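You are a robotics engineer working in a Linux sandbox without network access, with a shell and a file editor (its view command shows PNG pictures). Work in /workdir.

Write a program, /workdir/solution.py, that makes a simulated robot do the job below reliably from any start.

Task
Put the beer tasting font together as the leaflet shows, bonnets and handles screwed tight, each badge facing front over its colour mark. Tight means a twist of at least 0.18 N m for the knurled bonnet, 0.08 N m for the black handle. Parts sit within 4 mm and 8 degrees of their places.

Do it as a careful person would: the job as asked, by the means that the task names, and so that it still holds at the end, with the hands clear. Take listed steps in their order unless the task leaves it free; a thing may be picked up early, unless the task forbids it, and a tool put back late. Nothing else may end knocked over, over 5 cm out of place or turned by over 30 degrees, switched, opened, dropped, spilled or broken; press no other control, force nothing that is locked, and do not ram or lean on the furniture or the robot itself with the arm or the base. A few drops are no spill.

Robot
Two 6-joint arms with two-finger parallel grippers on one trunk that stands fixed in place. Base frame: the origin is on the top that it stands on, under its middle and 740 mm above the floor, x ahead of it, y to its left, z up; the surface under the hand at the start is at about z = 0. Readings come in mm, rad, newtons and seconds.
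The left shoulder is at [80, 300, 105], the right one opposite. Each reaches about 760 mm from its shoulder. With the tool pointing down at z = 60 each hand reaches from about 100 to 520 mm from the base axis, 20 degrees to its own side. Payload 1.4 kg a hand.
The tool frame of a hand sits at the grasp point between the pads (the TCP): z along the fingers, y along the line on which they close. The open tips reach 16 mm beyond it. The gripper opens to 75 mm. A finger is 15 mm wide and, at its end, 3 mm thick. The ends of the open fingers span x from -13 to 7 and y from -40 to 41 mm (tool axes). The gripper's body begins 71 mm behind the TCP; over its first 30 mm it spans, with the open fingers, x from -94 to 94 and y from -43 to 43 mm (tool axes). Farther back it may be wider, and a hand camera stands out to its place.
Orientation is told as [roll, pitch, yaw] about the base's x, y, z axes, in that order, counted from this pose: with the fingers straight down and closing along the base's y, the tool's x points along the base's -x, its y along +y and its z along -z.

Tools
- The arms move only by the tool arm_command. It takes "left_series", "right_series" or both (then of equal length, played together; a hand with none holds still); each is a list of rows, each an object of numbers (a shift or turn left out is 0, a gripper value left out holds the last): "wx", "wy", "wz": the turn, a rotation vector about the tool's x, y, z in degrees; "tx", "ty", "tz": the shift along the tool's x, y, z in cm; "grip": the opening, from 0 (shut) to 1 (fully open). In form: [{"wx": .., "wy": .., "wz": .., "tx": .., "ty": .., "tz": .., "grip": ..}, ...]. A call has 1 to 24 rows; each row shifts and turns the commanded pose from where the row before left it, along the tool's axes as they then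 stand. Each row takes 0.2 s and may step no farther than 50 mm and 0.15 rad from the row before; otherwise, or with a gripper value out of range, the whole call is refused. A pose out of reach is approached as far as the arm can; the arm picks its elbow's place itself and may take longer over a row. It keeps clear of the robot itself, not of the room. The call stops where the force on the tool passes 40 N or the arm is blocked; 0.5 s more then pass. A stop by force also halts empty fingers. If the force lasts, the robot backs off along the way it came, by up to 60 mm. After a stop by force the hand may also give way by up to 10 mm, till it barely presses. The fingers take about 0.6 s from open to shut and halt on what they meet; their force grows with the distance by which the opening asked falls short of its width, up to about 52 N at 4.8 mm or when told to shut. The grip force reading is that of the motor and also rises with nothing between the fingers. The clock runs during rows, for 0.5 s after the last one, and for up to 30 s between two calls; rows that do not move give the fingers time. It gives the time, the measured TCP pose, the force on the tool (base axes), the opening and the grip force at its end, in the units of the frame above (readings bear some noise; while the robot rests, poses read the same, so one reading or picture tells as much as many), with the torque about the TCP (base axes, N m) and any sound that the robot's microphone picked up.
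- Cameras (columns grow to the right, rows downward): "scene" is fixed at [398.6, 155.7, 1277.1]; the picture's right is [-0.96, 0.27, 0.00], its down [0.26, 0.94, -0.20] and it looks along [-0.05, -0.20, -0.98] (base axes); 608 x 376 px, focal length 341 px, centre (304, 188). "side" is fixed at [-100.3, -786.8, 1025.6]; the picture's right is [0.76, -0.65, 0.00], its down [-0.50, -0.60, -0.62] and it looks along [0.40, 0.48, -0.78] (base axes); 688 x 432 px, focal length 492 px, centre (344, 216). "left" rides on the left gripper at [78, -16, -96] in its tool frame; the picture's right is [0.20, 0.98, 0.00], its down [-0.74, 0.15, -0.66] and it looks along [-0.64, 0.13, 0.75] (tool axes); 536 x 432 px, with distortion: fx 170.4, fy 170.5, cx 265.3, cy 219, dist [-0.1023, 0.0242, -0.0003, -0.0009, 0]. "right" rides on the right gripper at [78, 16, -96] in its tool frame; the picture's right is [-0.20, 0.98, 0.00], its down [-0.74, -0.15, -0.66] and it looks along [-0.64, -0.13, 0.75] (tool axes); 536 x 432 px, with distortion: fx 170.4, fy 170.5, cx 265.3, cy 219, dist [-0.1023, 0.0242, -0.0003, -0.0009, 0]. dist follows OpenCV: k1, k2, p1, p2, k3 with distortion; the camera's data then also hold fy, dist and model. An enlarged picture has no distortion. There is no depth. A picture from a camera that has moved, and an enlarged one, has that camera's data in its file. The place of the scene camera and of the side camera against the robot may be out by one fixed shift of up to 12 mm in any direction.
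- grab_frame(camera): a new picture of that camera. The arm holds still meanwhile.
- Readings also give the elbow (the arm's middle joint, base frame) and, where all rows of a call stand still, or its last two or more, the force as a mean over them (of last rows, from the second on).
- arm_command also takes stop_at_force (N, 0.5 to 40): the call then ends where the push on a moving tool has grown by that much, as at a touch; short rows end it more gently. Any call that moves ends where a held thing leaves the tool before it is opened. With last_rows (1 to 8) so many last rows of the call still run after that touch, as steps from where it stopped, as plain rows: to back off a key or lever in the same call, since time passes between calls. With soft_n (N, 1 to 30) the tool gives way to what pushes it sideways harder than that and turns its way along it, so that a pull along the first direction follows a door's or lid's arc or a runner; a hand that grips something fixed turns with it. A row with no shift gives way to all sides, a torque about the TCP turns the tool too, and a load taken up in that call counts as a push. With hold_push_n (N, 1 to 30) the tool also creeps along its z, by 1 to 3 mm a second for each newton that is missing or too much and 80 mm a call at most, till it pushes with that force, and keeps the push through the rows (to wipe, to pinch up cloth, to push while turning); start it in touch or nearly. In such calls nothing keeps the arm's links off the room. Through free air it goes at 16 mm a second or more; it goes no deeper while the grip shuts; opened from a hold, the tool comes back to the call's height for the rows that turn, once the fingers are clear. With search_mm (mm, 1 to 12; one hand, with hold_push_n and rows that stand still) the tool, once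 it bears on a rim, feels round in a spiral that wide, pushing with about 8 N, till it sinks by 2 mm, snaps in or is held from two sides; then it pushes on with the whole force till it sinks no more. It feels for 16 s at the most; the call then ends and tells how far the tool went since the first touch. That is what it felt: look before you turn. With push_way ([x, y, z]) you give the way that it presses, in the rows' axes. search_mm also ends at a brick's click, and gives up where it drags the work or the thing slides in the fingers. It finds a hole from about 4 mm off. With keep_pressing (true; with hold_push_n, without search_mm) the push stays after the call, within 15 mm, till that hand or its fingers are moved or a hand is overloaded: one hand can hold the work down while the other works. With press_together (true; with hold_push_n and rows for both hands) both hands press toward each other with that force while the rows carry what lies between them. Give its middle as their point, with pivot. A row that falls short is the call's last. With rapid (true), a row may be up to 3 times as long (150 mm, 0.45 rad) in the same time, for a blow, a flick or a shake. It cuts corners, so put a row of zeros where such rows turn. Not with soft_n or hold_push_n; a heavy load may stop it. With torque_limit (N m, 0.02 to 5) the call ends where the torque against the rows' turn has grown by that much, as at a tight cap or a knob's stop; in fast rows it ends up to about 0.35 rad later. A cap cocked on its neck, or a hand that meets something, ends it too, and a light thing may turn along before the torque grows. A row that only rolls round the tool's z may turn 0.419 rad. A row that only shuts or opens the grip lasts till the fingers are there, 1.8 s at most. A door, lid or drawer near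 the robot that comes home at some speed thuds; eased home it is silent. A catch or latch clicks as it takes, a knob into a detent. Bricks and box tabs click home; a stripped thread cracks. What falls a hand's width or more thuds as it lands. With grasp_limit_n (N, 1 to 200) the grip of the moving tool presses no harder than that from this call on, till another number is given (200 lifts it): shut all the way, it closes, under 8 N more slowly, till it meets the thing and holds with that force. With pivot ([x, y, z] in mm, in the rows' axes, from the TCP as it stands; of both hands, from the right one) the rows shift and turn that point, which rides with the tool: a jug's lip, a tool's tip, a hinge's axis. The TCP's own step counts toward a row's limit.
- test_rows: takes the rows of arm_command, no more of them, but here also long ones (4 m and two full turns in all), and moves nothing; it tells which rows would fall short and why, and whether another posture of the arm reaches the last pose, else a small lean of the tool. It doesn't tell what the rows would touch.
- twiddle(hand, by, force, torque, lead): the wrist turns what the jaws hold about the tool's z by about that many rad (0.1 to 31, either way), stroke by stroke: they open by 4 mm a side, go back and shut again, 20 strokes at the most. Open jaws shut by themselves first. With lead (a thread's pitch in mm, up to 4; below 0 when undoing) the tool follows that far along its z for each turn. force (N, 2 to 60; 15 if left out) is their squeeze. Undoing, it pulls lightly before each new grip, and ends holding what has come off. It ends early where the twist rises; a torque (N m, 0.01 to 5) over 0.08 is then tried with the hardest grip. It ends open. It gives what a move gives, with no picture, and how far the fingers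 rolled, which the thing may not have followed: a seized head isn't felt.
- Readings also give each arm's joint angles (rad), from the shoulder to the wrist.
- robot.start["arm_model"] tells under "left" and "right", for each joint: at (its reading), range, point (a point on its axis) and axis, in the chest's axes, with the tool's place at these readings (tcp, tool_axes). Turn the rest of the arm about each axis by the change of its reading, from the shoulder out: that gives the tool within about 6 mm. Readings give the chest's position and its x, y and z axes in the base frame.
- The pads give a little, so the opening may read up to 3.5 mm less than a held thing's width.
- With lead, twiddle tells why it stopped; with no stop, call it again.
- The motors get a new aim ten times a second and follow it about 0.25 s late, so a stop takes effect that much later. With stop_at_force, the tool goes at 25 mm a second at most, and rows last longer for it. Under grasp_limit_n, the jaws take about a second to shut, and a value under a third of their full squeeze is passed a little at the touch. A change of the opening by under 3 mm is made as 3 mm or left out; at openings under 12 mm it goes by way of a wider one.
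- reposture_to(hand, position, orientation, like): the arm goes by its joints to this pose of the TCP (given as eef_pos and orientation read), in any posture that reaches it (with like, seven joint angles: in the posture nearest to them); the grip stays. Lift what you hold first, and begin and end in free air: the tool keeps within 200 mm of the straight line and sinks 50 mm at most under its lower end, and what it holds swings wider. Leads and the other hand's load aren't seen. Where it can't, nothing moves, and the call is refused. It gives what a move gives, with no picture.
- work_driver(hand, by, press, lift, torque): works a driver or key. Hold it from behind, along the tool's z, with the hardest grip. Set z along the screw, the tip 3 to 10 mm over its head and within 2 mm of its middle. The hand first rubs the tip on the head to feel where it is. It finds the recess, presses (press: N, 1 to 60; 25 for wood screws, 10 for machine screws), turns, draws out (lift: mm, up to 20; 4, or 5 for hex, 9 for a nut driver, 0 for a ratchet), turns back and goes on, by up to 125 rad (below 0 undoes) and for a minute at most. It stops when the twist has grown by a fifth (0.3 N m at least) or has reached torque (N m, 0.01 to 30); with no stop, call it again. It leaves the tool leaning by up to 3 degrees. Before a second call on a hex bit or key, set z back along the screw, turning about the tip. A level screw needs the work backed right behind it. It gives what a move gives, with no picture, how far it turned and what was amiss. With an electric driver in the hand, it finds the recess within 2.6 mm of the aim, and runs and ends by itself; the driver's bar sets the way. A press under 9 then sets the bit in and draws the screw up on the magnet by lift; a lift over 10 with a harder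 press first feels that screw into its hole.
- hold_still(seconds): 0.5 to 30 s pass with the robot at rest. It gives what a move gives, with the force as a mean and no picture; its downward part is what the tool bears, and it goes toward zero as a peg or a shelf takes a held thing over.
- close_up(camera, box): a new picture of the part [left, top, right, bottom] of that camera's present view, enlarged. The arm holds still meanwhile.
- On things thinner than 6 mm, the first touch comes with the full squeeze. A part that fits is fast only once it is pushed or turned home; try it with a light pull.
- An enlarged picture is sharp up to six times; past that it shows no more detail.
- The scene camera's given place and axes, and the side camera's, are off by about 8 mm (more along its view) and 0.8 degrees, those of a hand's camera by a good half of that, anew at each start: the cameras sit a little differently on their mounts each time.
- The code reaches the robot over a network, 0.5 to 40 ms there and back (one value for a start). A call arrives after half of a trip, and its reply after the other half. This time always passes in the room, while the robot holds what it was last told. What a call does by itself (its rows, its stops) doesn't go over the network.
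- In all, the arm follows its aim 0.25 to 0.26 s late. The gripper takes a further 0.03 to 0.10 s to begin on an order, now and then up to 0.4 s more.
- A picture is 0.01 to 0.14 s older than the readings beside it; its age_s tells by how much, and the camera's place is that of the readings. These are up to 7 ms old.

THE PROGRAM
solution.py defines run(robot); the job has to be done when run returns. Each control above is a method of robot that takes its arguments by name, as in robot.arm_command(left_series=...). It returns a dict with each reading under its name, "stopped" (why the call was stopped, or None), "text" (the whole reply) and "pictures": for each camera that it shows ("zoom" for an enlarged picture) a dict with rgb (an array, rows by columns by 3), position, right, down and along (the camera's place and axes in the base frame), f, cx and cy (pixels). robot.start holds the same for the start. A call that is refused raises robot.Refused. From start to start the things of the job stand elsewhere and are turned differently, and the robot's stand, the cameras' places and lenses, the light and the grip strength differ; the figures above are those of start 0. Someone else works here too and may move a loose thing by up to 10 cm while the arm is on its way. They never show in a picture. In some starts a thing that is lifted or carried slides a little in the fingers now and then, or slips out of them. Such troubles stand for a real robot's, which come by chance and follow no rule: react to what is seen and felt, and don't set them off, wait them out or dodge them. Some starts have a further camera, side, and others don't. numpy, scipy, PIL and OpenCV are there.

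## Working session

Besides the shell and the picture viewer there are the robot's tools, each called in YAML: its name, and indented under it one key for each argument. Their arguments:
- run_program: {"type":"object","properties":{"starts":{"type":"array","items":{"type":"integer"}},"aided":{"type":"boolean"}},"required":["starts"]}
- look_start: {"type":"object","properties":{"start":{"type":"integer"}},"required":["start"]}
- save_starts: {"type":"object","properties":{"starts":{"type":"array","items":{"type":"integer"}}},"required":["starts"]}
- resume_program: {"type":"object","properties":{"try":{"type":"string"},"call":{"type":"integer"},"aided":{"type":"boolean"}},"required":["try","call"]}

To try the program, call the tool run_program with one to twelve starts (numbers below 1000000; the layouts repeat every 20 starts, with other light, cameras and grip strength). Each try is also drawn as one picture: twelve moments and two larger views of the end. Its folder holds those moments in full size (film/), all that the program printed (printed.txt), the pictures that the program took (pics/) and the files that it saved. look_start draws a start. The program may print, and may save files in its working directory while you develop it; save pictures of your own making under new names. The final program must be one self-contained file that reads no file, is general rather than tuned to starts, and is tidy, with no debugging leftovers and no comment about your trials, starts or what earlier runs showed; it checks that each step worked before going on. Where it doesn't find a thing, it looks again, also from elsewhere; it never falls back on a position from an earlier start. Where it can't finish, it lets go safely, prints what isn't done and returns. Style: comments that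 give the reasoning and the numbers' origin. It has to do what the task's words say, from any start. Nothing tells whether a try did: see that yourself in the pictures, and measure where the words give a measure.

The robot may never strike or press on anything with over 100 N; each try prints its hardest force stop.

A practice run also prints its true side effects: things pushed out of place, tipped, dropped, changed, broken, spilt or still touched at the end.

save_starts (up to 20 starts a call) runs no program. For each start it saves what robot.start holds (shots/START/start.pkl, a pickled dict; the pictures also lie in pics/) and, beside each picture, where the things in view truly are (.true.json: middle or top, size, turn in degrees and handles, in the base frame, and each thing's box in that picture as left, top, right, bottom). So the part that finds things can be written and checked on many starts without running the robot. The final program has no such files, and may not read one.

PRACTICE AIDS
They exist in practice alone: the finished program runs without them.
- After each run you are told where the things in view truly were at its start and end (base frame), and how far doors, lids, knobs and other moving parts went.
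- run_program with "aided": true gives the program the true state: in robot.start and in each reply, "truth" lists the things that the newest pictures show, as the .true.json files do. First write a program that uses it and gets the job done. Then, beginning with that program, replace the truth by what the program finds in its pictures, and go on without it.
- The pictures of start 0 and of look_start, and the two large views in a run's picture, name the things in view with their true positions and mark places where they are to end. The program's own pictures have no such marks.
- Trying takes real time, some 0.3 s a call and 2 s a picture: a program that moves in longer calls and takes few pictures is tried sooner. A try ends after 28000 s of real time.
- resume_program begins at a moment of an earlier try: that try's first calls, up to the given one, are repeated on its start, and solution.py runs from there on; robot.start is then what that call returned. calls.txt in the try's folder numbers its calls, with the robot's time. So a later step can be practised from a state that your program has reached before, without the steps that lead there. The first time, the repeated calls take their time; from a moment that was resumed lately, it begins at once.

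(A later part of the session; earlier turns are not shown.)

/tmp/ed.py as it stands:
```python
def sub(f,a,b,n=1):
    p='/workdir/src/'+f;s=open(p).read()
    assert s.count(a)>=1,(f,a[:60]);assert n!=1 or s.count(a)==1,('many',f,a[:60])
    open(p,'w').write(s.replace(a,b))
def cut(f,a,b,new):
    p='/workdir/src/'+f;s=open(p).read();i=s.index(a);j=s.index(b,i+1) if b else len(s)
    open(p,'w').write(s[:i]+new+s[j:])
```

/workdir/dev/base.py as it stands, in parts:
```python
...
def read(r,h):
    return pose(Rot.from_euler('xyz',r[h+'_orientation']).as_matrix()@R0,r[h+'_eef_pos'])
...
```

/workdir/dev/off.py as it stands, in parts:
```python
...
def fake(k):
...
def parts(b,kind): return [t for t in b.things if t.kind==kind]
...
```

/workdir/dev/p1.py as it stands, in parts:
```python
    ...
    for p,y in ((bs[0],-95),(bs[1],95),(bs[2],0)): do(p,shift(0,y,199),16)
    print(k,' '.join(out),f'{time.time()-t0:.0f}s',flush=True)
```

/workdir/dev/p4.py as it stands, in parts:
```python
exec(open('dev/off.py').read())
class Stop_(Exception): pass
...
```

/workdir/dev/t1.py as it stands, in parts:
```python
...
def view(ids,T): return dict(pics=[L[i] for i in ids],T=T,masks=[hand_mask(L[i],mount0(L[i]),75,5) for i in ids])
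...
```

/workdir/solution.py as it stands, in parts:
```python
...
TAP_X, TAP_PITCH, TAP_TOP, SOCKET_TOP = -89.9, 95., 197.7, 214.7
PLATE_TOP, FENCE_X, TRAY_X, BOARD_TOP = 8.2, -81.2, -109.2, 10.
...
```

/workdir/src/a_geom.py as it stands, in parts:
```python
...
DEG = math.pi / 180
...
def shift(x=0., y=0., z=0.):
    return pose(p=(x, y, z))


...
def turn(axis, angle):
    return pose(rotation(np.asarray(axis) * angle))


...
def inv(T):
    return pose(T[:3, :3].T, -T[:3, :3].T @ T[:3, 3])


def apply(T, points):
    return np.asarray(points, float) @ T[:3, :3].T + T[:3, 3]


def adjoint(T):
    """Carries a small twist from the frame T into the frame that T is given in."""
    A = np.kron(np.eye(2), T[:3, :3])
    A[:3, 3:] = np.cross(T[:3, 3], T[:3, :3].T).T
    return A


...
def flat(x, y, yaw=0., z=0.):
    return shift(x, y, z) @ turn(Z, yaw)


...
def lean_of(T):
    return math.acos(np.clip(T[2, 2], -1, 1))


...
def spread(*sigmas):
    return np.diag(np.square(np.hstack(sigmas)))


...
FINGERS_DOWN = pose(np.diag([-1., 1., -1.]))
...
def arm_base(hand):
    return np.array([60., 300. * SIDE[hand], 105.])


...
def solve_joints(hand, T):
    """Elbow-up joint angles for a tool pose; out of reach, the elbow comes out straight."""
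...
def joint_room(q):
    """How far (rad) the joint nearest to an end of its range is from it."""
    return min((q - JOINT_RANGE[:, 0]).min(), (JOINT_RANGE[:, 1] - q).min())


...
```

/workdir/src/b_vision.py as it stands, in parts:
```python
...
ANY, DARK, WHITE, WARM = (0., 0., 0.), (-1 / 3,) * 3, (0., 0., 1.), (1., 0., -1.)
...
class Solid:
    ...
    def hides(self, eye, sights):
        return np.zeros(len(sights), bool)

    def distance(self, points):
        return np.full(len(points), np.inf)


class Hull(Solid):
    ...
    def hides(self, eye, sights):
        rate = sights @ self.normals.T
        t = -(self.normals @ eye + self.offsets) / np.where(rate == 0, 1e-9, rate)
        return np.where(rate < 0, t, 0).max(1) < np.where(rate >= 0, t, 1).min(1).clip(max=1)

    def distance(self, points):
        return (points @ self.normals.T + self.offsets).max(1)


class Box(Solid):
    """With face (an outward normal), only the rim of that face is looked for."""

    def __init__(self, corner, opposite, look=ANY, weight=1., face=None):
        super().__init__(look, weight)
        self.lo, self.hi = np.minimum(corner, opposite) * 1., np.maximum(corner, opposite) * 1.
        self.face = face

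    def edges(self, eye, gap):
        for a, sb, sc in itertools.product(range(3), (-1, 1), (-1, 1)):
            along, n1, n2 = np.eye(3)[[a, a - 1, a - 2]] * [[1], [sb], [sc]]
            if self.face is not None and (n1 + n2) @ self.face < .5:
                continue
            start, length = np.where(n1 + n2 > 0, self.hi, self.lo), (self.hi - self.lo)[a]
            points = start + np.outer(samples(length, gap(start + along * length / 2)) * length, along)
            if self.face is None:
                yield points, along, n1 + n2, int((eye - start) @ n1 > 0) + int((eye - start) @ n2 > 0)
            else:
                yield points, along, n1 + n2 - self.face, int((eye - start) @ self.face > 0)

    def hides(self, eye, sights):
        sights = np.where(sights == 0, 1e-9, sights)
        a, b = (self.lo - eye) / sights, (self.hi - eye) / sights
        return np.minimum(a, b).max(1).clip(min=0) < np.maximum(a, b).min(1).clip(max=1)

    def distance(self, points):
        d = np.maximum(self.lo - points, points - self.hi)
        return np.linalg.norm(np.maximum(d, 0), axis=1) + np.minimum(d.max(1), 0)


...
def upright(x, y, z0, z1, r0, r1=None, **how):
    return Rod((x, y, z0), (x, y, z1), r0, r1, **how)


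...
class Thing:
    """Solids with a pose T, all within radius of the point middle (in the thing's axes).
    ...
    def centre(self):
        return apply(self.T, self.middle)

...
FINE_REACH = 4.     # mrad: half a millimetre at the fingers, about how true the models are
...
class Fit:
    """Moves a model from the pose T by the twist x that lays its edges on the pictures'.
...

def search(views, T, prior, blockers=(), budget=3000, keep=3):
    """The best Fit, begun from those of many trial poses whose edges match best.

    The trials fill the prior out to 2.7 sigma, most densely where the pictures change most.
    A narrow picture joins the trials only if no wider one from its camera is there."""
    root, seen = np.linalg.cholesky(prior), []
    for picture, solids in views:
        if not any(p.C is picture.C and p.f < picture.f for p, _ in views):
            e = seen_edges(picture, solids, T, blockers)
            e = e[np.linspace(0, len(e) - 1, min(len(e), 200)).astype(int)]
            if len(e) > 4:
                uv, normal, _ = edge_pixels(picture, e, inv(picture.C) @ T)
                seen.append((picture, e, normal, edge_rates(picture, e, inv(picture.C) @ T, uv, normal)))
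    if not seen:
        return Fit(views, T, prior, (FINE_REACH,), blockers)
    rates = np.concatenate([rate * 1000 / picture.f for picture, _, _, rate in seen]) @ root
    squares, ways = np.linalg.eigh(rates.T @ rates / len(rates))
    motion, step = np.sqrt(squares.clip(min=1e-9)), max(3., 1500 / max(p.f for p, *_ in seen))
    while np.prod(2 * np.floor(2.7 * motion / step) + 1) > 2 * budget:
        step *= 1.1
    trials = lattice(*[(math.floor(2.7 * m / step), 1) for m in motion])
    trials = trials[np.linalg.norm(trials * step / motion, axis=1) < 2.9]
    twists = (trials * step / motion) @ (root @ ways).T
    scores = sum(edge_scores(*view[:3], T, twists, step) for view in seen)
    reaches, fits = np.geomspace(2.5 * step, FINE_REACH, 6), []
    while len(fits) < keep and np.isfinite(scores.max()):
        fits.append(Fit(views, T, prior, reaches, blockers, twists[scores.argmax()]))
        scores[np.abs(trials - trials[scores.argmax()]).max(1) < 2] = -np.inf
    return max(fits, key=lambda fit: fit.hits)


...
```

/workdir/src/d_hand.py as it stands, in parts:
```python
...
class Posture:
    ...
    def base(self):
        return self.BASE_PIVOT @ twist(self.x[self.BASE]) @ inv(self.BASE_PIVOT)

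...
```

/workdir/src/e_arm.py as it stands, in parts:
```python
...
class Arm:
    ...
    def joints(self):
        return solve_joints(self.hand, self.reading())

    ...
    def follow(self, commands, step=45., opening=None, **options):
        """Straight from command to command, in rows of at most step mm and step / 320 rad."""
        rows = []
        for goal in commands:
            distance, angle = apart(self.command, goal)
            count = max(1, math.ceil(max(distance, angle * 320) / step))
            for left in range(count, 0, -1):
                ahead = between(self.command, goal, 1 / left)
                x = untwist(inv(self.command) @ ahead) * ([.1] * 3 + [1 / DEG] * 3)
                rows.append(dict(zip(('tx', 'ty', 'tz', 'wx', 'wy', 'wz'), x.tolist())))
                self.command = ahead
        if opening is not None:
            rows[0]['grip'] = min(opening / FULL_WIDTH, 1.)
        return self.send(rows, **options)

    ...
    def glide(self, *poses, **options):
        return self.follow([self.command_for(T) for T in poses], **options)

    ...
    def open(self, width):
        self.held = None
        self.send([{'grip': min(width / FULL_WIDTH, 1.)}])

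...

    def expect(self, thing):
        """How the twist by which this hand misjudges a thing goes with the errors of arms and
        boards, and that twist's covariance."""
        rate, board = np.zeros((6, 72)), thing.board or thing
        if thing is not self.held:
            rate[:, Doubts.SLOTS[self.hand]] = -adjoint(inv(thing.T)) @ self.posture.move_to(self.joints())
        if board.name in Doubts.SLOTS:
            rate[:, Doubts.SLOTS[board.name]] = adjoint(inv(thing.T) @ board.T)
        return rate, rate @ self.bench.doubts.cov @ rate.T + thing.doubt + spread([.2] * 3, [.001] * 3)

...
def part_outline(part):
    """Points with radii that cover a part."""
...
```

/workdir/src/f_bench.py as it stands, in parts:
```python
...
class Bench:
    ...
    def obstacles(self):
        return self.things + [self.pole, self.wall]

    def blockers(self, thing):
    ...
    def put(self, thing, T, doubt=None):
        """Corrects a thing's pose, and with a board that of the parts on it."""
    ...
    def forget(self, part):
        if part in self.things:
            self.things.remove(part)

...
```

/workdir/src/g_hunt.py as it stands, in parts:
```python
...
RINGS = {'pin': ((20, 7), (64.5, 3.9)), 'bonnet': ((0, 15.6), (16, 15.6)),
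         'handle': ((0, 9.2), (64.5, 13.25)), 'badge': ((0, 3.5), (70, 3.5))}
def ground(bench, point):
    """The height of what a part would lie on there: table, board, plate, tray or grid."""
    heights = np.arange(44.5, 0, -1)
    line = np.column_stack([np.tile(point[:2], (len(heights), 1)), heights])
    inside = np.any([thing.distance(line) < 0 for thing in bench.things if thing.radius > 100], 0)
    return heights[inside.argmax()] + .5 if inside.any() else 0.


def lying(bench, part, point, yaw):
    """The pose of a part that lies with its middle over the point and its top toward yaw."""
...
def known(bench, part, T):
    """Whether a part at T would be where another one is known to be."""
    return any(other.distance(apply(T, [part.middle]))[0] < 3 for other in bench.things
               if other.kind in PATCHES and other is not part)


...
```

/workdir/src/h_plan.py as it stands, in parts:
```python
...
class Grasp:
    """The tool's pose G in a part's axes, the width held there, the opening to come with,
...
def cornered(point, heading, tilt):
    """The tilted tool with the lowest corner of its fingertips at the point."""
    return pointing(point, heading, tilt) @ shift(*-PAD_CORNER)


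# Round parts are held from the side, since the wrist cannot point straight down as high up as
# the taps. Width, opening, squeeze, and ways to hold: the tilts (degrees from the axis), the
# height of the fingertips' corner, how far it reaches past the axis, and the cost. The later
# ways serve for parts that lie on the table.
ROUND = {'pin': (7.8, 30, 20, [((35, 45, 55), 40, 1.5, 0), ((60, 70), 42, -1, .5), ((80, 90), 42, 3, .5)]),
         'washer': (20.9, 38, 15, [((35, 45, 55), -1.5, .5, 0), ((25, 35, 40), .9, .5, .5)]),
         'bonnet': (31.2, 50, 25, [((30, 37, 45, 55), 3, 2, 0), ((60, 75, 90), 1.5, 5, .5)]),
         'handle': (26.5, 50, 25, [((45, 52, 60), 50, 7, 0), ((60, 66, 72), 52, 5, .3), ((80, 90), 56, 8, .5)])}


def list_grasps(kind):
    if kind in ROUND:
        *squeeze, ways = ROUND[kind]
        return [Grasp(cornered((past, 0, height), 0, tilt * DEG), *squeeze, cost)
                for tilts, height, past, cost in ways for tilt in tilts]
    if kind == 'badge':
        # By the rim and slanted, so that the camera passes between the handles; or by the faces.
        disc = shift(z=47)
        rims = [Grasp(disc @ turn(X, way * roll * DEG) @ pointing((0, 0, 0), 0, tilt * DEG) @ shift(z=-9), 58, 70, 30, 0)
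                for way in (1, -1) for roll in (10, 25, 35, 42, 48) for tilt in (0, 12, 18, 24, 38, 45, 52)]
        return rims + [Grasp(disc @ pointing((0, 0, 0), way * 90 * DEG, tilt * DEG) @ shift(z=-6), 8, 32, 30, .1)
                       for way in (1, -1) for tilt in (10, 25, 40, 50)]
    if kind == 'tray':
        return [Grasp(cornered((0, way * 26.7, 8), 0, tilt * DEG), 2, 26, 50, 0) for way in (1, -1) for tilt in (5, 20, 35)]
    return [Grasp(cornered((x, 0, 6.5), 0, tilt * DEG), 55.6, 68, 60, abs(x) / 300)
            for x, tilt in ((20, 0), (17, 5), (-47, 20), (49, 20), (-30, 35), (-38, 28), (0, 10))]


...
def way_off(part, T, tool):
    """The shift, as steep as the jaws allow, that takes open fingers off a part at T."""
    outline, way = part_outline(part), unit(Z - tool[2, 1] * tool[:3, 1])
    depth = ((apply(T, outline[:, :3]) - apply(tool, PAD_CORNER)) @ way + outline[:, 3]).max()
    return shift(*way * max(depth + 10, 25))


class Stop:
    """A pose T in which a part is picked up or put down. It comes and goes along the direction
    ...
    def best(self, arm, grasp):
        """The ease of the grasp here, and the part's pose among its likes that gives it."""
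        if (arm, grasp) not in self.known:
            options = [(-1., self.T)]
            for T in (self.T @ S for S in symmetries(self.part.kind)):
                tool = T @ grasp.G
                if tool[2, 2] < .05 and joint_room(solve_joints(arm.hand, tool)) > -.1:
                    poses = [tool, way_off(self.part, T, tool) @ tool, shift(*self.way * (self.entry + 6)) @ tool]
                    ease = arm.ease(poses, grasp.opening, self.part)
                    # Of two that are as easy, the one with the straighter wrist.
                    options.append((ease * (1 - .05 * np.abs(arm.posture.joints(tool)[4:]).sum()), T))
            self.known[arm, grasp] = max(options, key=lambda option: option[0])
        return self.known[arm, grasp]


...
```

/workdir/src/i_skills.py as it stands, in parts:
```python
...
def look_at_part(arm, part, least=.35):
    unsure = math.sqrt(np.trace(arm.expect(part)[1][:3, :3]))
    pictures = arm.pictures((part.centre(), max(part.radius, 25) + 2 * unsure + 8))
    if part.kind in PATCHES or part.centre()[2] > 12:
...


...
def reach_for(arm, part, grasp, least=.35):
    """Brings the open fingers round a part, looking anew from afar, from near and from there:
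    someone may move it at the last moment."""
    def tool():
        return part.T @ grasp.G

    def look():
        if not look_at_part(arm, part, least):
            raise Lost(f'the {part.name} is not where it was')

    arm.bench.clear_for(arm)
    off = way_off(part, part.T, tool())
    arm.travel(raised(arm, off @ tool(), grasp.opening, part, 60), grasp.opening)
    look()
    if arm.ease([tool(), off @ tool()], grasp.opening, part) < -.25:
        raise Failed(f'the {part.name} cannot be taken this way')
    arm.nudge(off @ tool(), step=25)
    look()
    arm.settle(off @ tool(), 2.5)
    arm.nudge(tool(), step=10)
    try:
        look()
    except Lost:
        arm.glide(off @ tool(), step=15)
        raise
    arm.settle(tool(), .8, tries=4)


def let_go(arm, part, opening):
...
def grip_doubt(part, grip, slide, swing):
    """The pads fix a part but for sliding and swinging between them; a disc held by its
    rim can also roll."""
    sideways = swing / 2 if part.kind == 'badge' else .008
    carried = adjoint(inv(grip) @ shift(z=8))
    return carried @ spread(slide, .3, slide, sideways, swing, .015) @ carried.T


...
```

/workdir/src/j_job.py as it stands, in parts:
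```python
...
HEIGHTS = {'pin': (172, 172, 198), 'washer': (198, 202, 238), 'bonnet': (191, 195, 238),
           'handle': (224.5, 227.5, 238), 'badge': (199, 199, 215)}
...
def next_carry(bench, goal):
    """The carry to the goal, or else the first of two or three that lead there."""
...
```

```bash
cd /workdir && cat > /tmp/e.py <<'EOF'
exec(open('/workdir/dev/ed.py').read())
sub('e_arm.py','step / 320 rad','step / 330 rad');sub('e_arm.py','angle * 320','angle * 330')
# feet
sub('f_bench.py','''        return self.things + [self.pole, self.wall]
''','''        foot = [Box((-55, -105, 0), (45, 105, 22)), upright(0, 0, 0, 105, 42)]
        feet = [Thing('foot', foot, (0, 0, 50), 130, arm.posture.base() @ shift(*arm_base(hand)[:2])) for hand, arm in self.arms.items()]
        return self.things + [self.pole, self.wall] + feet
''')
# search
sub('b_vision.py','''def search(views, T, prior, blockers=(), budget=3000, keep=3):
    """The best Fit, begun from those of many trial poses whose edges match best.

    The trials fill the prior out to 2.7 sigma, most densely where the pictures change most.
    A narrow picture joins the trials only if no wider one from its camera is there."""
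    root, seen = np.linalg.cholesky(prior), []
''','''def search(views, T, prior, blockers=(), budget=3000, keep=3):
    """The best Fit, begun from those of many trial poses whose edges match best.

    The trials fill the prior out to 2.7 sigma, most densely where the pictures change most, and
    3 mm at least, by which the play in a joint can shift the view. A narrow picture joins the
    trials only if no wider one from its camera is there."""
    root, seen = np.linalg.cholesky(prior + spread([1.2] * 3, [0] * 3)), []
''')
sub('b_vision.py','''    reaches, fits = np.geomspace(2.5 * step, FINE_REACH, 6), []
    while len(fits) < keep and''','''    reaches = np.geomspace(2.5 * step, FINE_REACH, 6)
    fits = [Fit(views, T, prior, reaches, blockers)] if keep > 2 else []
    while len(fits) < keep and''')
sub('b_vision.py',"    return max(fits, key=lambda fit: fit.hits)\n","    return max(fits, key=lambda fit: fit.hits - .5 * fit.x @ np.linalg.solve(prior, fit.x))\n")
sub('b_vision.py','''    """With face (an outward normal), only the rim of that face is looked for."""

    def __init__(self, corner, opposite, look=ANY, weight=1., face=None):''','''    """With face (an outward normal), only the rim of that face is looked for; and only the
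    edges that run along the given axes."""

    def __init__(self, corner, opposite, look=ANY, weight=1., face=None, axes=(0, 1, 2)):''')
sub('b_vision.py',"        self.face = face\n","        self.face, self.axes = face, axes\n")
sub('b_vision.py',"itertools.product(range(3), (-1, 1), (-1, 1))","itertools.product(self.axes, (-1, 1), (-1, 1))")
sub('b_vision.py',"class Box(Solid):","class Box(Solid):\n    axes = (0, 1, 2) # OLDCK")
# grasps
cut('h_plan.py','# Round parts are held',"    if kind == 'badge':",'''# Round parts are held from the side, since the wrist cannot point straight down as high up as
# the taps. Opening, squeeze, and ways to hold: the tilts (degrees from the axis; below 0 with the
# hand upside down), the height of the fingertips' corner, how far it reaches past the axis, the
# width there, and the cost. The later ways serve for parts that lie on the table.
ROUND = {'pin': (30, 20, [((35, 45, 55), 40, 1.5, 7.8, 0), ((60, 70), 42, -1, 7.8, .5), ((80, 90, 105), 42, 3, 7.8, .5),
                          ((-70, -90, -110), 48, 2, 7.8, 1)]),
         'washer': (38, 15, [((35, 45, 55), -1.5, .5, 20.9, 0), ((25, 35, 40), .9, .5, 20.9, .5)]),
         'bonnet': (50, 25, [((30, 37, 45, 55), 3, 2, 31.2, 0), ((60, 75, 90), 1.5, 5, 31.2, .5)]),
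         'handle': (44, 25, [((45, 52, 60), 50, 7, 26.3, 0), ((60, 66, 72), 52, 5, 26.3, .3), ((80, 90, 105), 56, 8, 26.5, .5),
                             ((70, 90, 105, 120), 32, 7, 23.2, .7), ((-70, -90, -110, -125), 52, 7, 24.3, 1)])}


def list_grasps(kind):
    if kind in ROUND:
        opening, force, ways = ROUND[kind]
        return [Grasp(shift(z=height) @ turn(X, math.pi * (tilt < 0)) @ cornered((past, 0, 0), 0, abs(tilt) * DEG),
                      width, opening, force, cost) for tilts, height, past, width, cost in ways for tilt in tilts]
''')
sub('h_plan.py',"return [Grasp(cornered((0, way * 26.7, 8), 0, tilt * DEG), 2, 26, 50, 0) for way in (1, -1) for tilt in (5, 20, 35)]",
"""return [Grasp(cornered((x, way * 26.7, 8), 0, tilt * DEG), 2, 26, 50, x / 100)
                for way in (1, -1) for x in (0, 18) for tilt in (5, 12, 20, 35)]""")
cut('h_plan.py',"                if tool[2, 2] < .05","            self.known[arm, grasp] = max",'''                if tool[2, 2] < .4 and joint_room(solve_joints(arm.hand, tool)) > -.1:
                    poses = [tool, way_off(self.part, T, tool) @ tool, shift(*self.way * (self.entry + 6)) @ tool]
                    ease = arm.ease(poses, grasp.opening, self.part)
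                    if ease > 0:
                        # A clear view counts much, a straight wrist a little.
                        ease *= .1 + .9 * arm.in_view(self.part, T, poses[1]) ** 2
                        ease *= 1 - .05 * np.abs(arm.posture.joints(tool)[4:]).sum()
                    options.append((ease, T))
''')
sub('e_arm.py','''    def expect(self, thing):''','''    def in_view(self, part, T, tool):
        """The share of a part at T that no other thing hides from the camera."""
        eye = apply(tool, self.mount[:3, 3])
        sights = apply(T, part_outline(part)[:, :3]) - eye
        others = [thing for thing in self.bench.things if thing.kind and math.dist(thing.T[:2, 3], T[:2, 3]) > 10 and thing is not part]
        return 1 - np.mean(np.any([thing.hides(eye, sights) for thing in others], 0))

    def expect(self, thing):''')
sub('i_skills.py','''        if not look_at_part(arm, part, least):
            raise Lost''','''        if not look_at_part(arm, part, least) and arm.in_view(part, part.T, arm.tool()) > .5:
            raise Lost''')
sub('i_skills.py','''    try:
        look()
    except Lost:
        arm.glide(off @ tool(), step=15)
        raise
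''','''    look_at_part(arm, part, least)
''')
sub('i_skills.py','''    """The pads fix a part but for sliding and swinging between them; a disc held by its
    rim can also roll."""
    sideways = swing / 2 if part.kind == 'badge' else .008
    carried = adjoint(inv(grip) @ shift(z=8))
    return carried @ spread(slide, .3, slide, sideways, swing, .015) @ carried.T''','''    """The pads fix a part but for sliding and swinging between them; a disc held by its rim,
    or a handle by its round head, can also roll."""
    rolls = swing if part.kind in ('badge', 'handle') else 0
    carried = adjoint(inv(grip) @ shift(z=8))
    return carried @ spread(slide, .3, slide, max(rolls, .008), swing, max(rolls, .015)) @ carried.T''')
EOF
python /tmp/e.py; cat > dev/p6.py <<'EOF'
exec(open('dev/off.py').read())
kind=os.environ.get('KIND','handle');N=int(os.environ.get('N',3))
for k in map(int,sys.argv[1:]):
    b=fake(k);b.parts=[t for t in b.things if t.kind];rng=np.random.default_rng(k);print(k,end=' ')
    t,g=parts(b,'tray')[0],parts(b,'grid')[0];t.T=b.font.T@flat(TRAY_X,0,math.pi/2,8.2);g.T=shift(0,0,16)@t.T
    order=list(HEIGHTS)
    for kk in order[:order.index(kind)]:
        for p,y in zip(parts(b,kk),(95,0,-95)): p.T=b.font.T@shift(TAP_X,y,HEIGHTS[kk][0])
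    for n in range(N):
        p=parts(b,kind)[n%3];T0=p.T;b.forget(p)
        while True:
            pt=T0[:3,3]+np.r_[rng.normal(0,35,2),0];p.T=lying(b,p,pt,rng.uniform(0,6.28)) if kind in RINGS else flat(*pt[:2],0,ground(b,pt))
            pts=apply(p.T,part_outline(p)[:,:3])
            if min(o.distance(pts).min() for o in b.things)>-1.5: break
        b.put(p,p.T);goal=Stop(p,b.font.T@shift(TAP_X*(kind!='badge'),(95,0,-95)[(n+k)%3],HEIGHTS[kind][1]),HEIGHTS[kind][2]-HEIGHTS[kind][1]);t0=time.time()
        try: c=next_carry(b,goal);print('D' if c.end is goal else 'R',round(c.ease,2),round(lean_of(c.grasp.G@FINGERS_DOWN)/DEG),c.grasp.cost,f'{time.time()-t0:.0f}s',end=' | ')
        except Failed:
            s=Stop(p,p.T,16);print('NONE',round(max(s.best(a,g)[0] for a in b.arms.values() for g in list_grasps(kind)),2),p.centre().round(),f'{time.time()-t0:.0f}s',end=' | ')
        p.T=T0
    print()
EOF
time ./par dev/p6.py
```

```text
Still running in the background as job /tmp/bash_jobs.1000/0f8824cc2d8b (pid 6255).
```

```bash
cd /workdir; ls; ls src dev; wc -l src/*; cat /tmp/bash_jobs.1000/0f8824cc2d8b/rc 2>/dev/null; ps aux | grep python | head; tail -5 /tmp/o1 /tmp/o2
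```

```text
__pycache__
dev
lg
mk
par
pics
runs
shots
solution.py
src
start0
v
vf
dev:
ba.py
ba4.pkl
base.py
coll.py
e1.py
e10.py
e11.py
e12.py
e13.py
e14.py
e2.py
e3.py
e4.py
e5.py
e6.py
e7.py
e8.py
e9.py
ed.py
eng.py
fit.py
fix1.pkl
font1.pkl
font2.pkl
font3.pkl
fontm.py
harness.py
lay.py
m0.pkl
mounts.pkl
off.py
p1.py
p2.py
p3.py
p4.py
p5.py
p6.py
pm.py
pre.py
pre2.py
raw.pkl
t1.py
t10.py
t11.py
t12.py
t13.py
t14.py
t15.py
t16.py
t17.py
t18.py
t19.py
t2.py
t3.py
t4.py
t5.py
t6.py
t7.py
t8.py
t9.py
util.py
views.pkl
x.py

src:
a_geom.py
b_vision.py
c_models.py
d_hand.py
e_arm.py
f_bench.py
g_find.py
g_hunt.py
h_plan.py
i_skills.py
j_job.py
   181 src/a_geom.py
   411 src/b_vision.py
    85 src/c_models.py
   138 src/d_hand.py
   293 src/e_arm.py
   129 src/f_bench.py
   166 src/g_find.py
   224 src/g_hunt.py
   109 src/h_plan.py
   241 src/i_skills.py
   254 src/j_job.py
  2231 total
agent     6286  0.0  0.0   4320  2676 ?        S    17:50   0:00 grep pythontail: option used in invalid context -- 5
```

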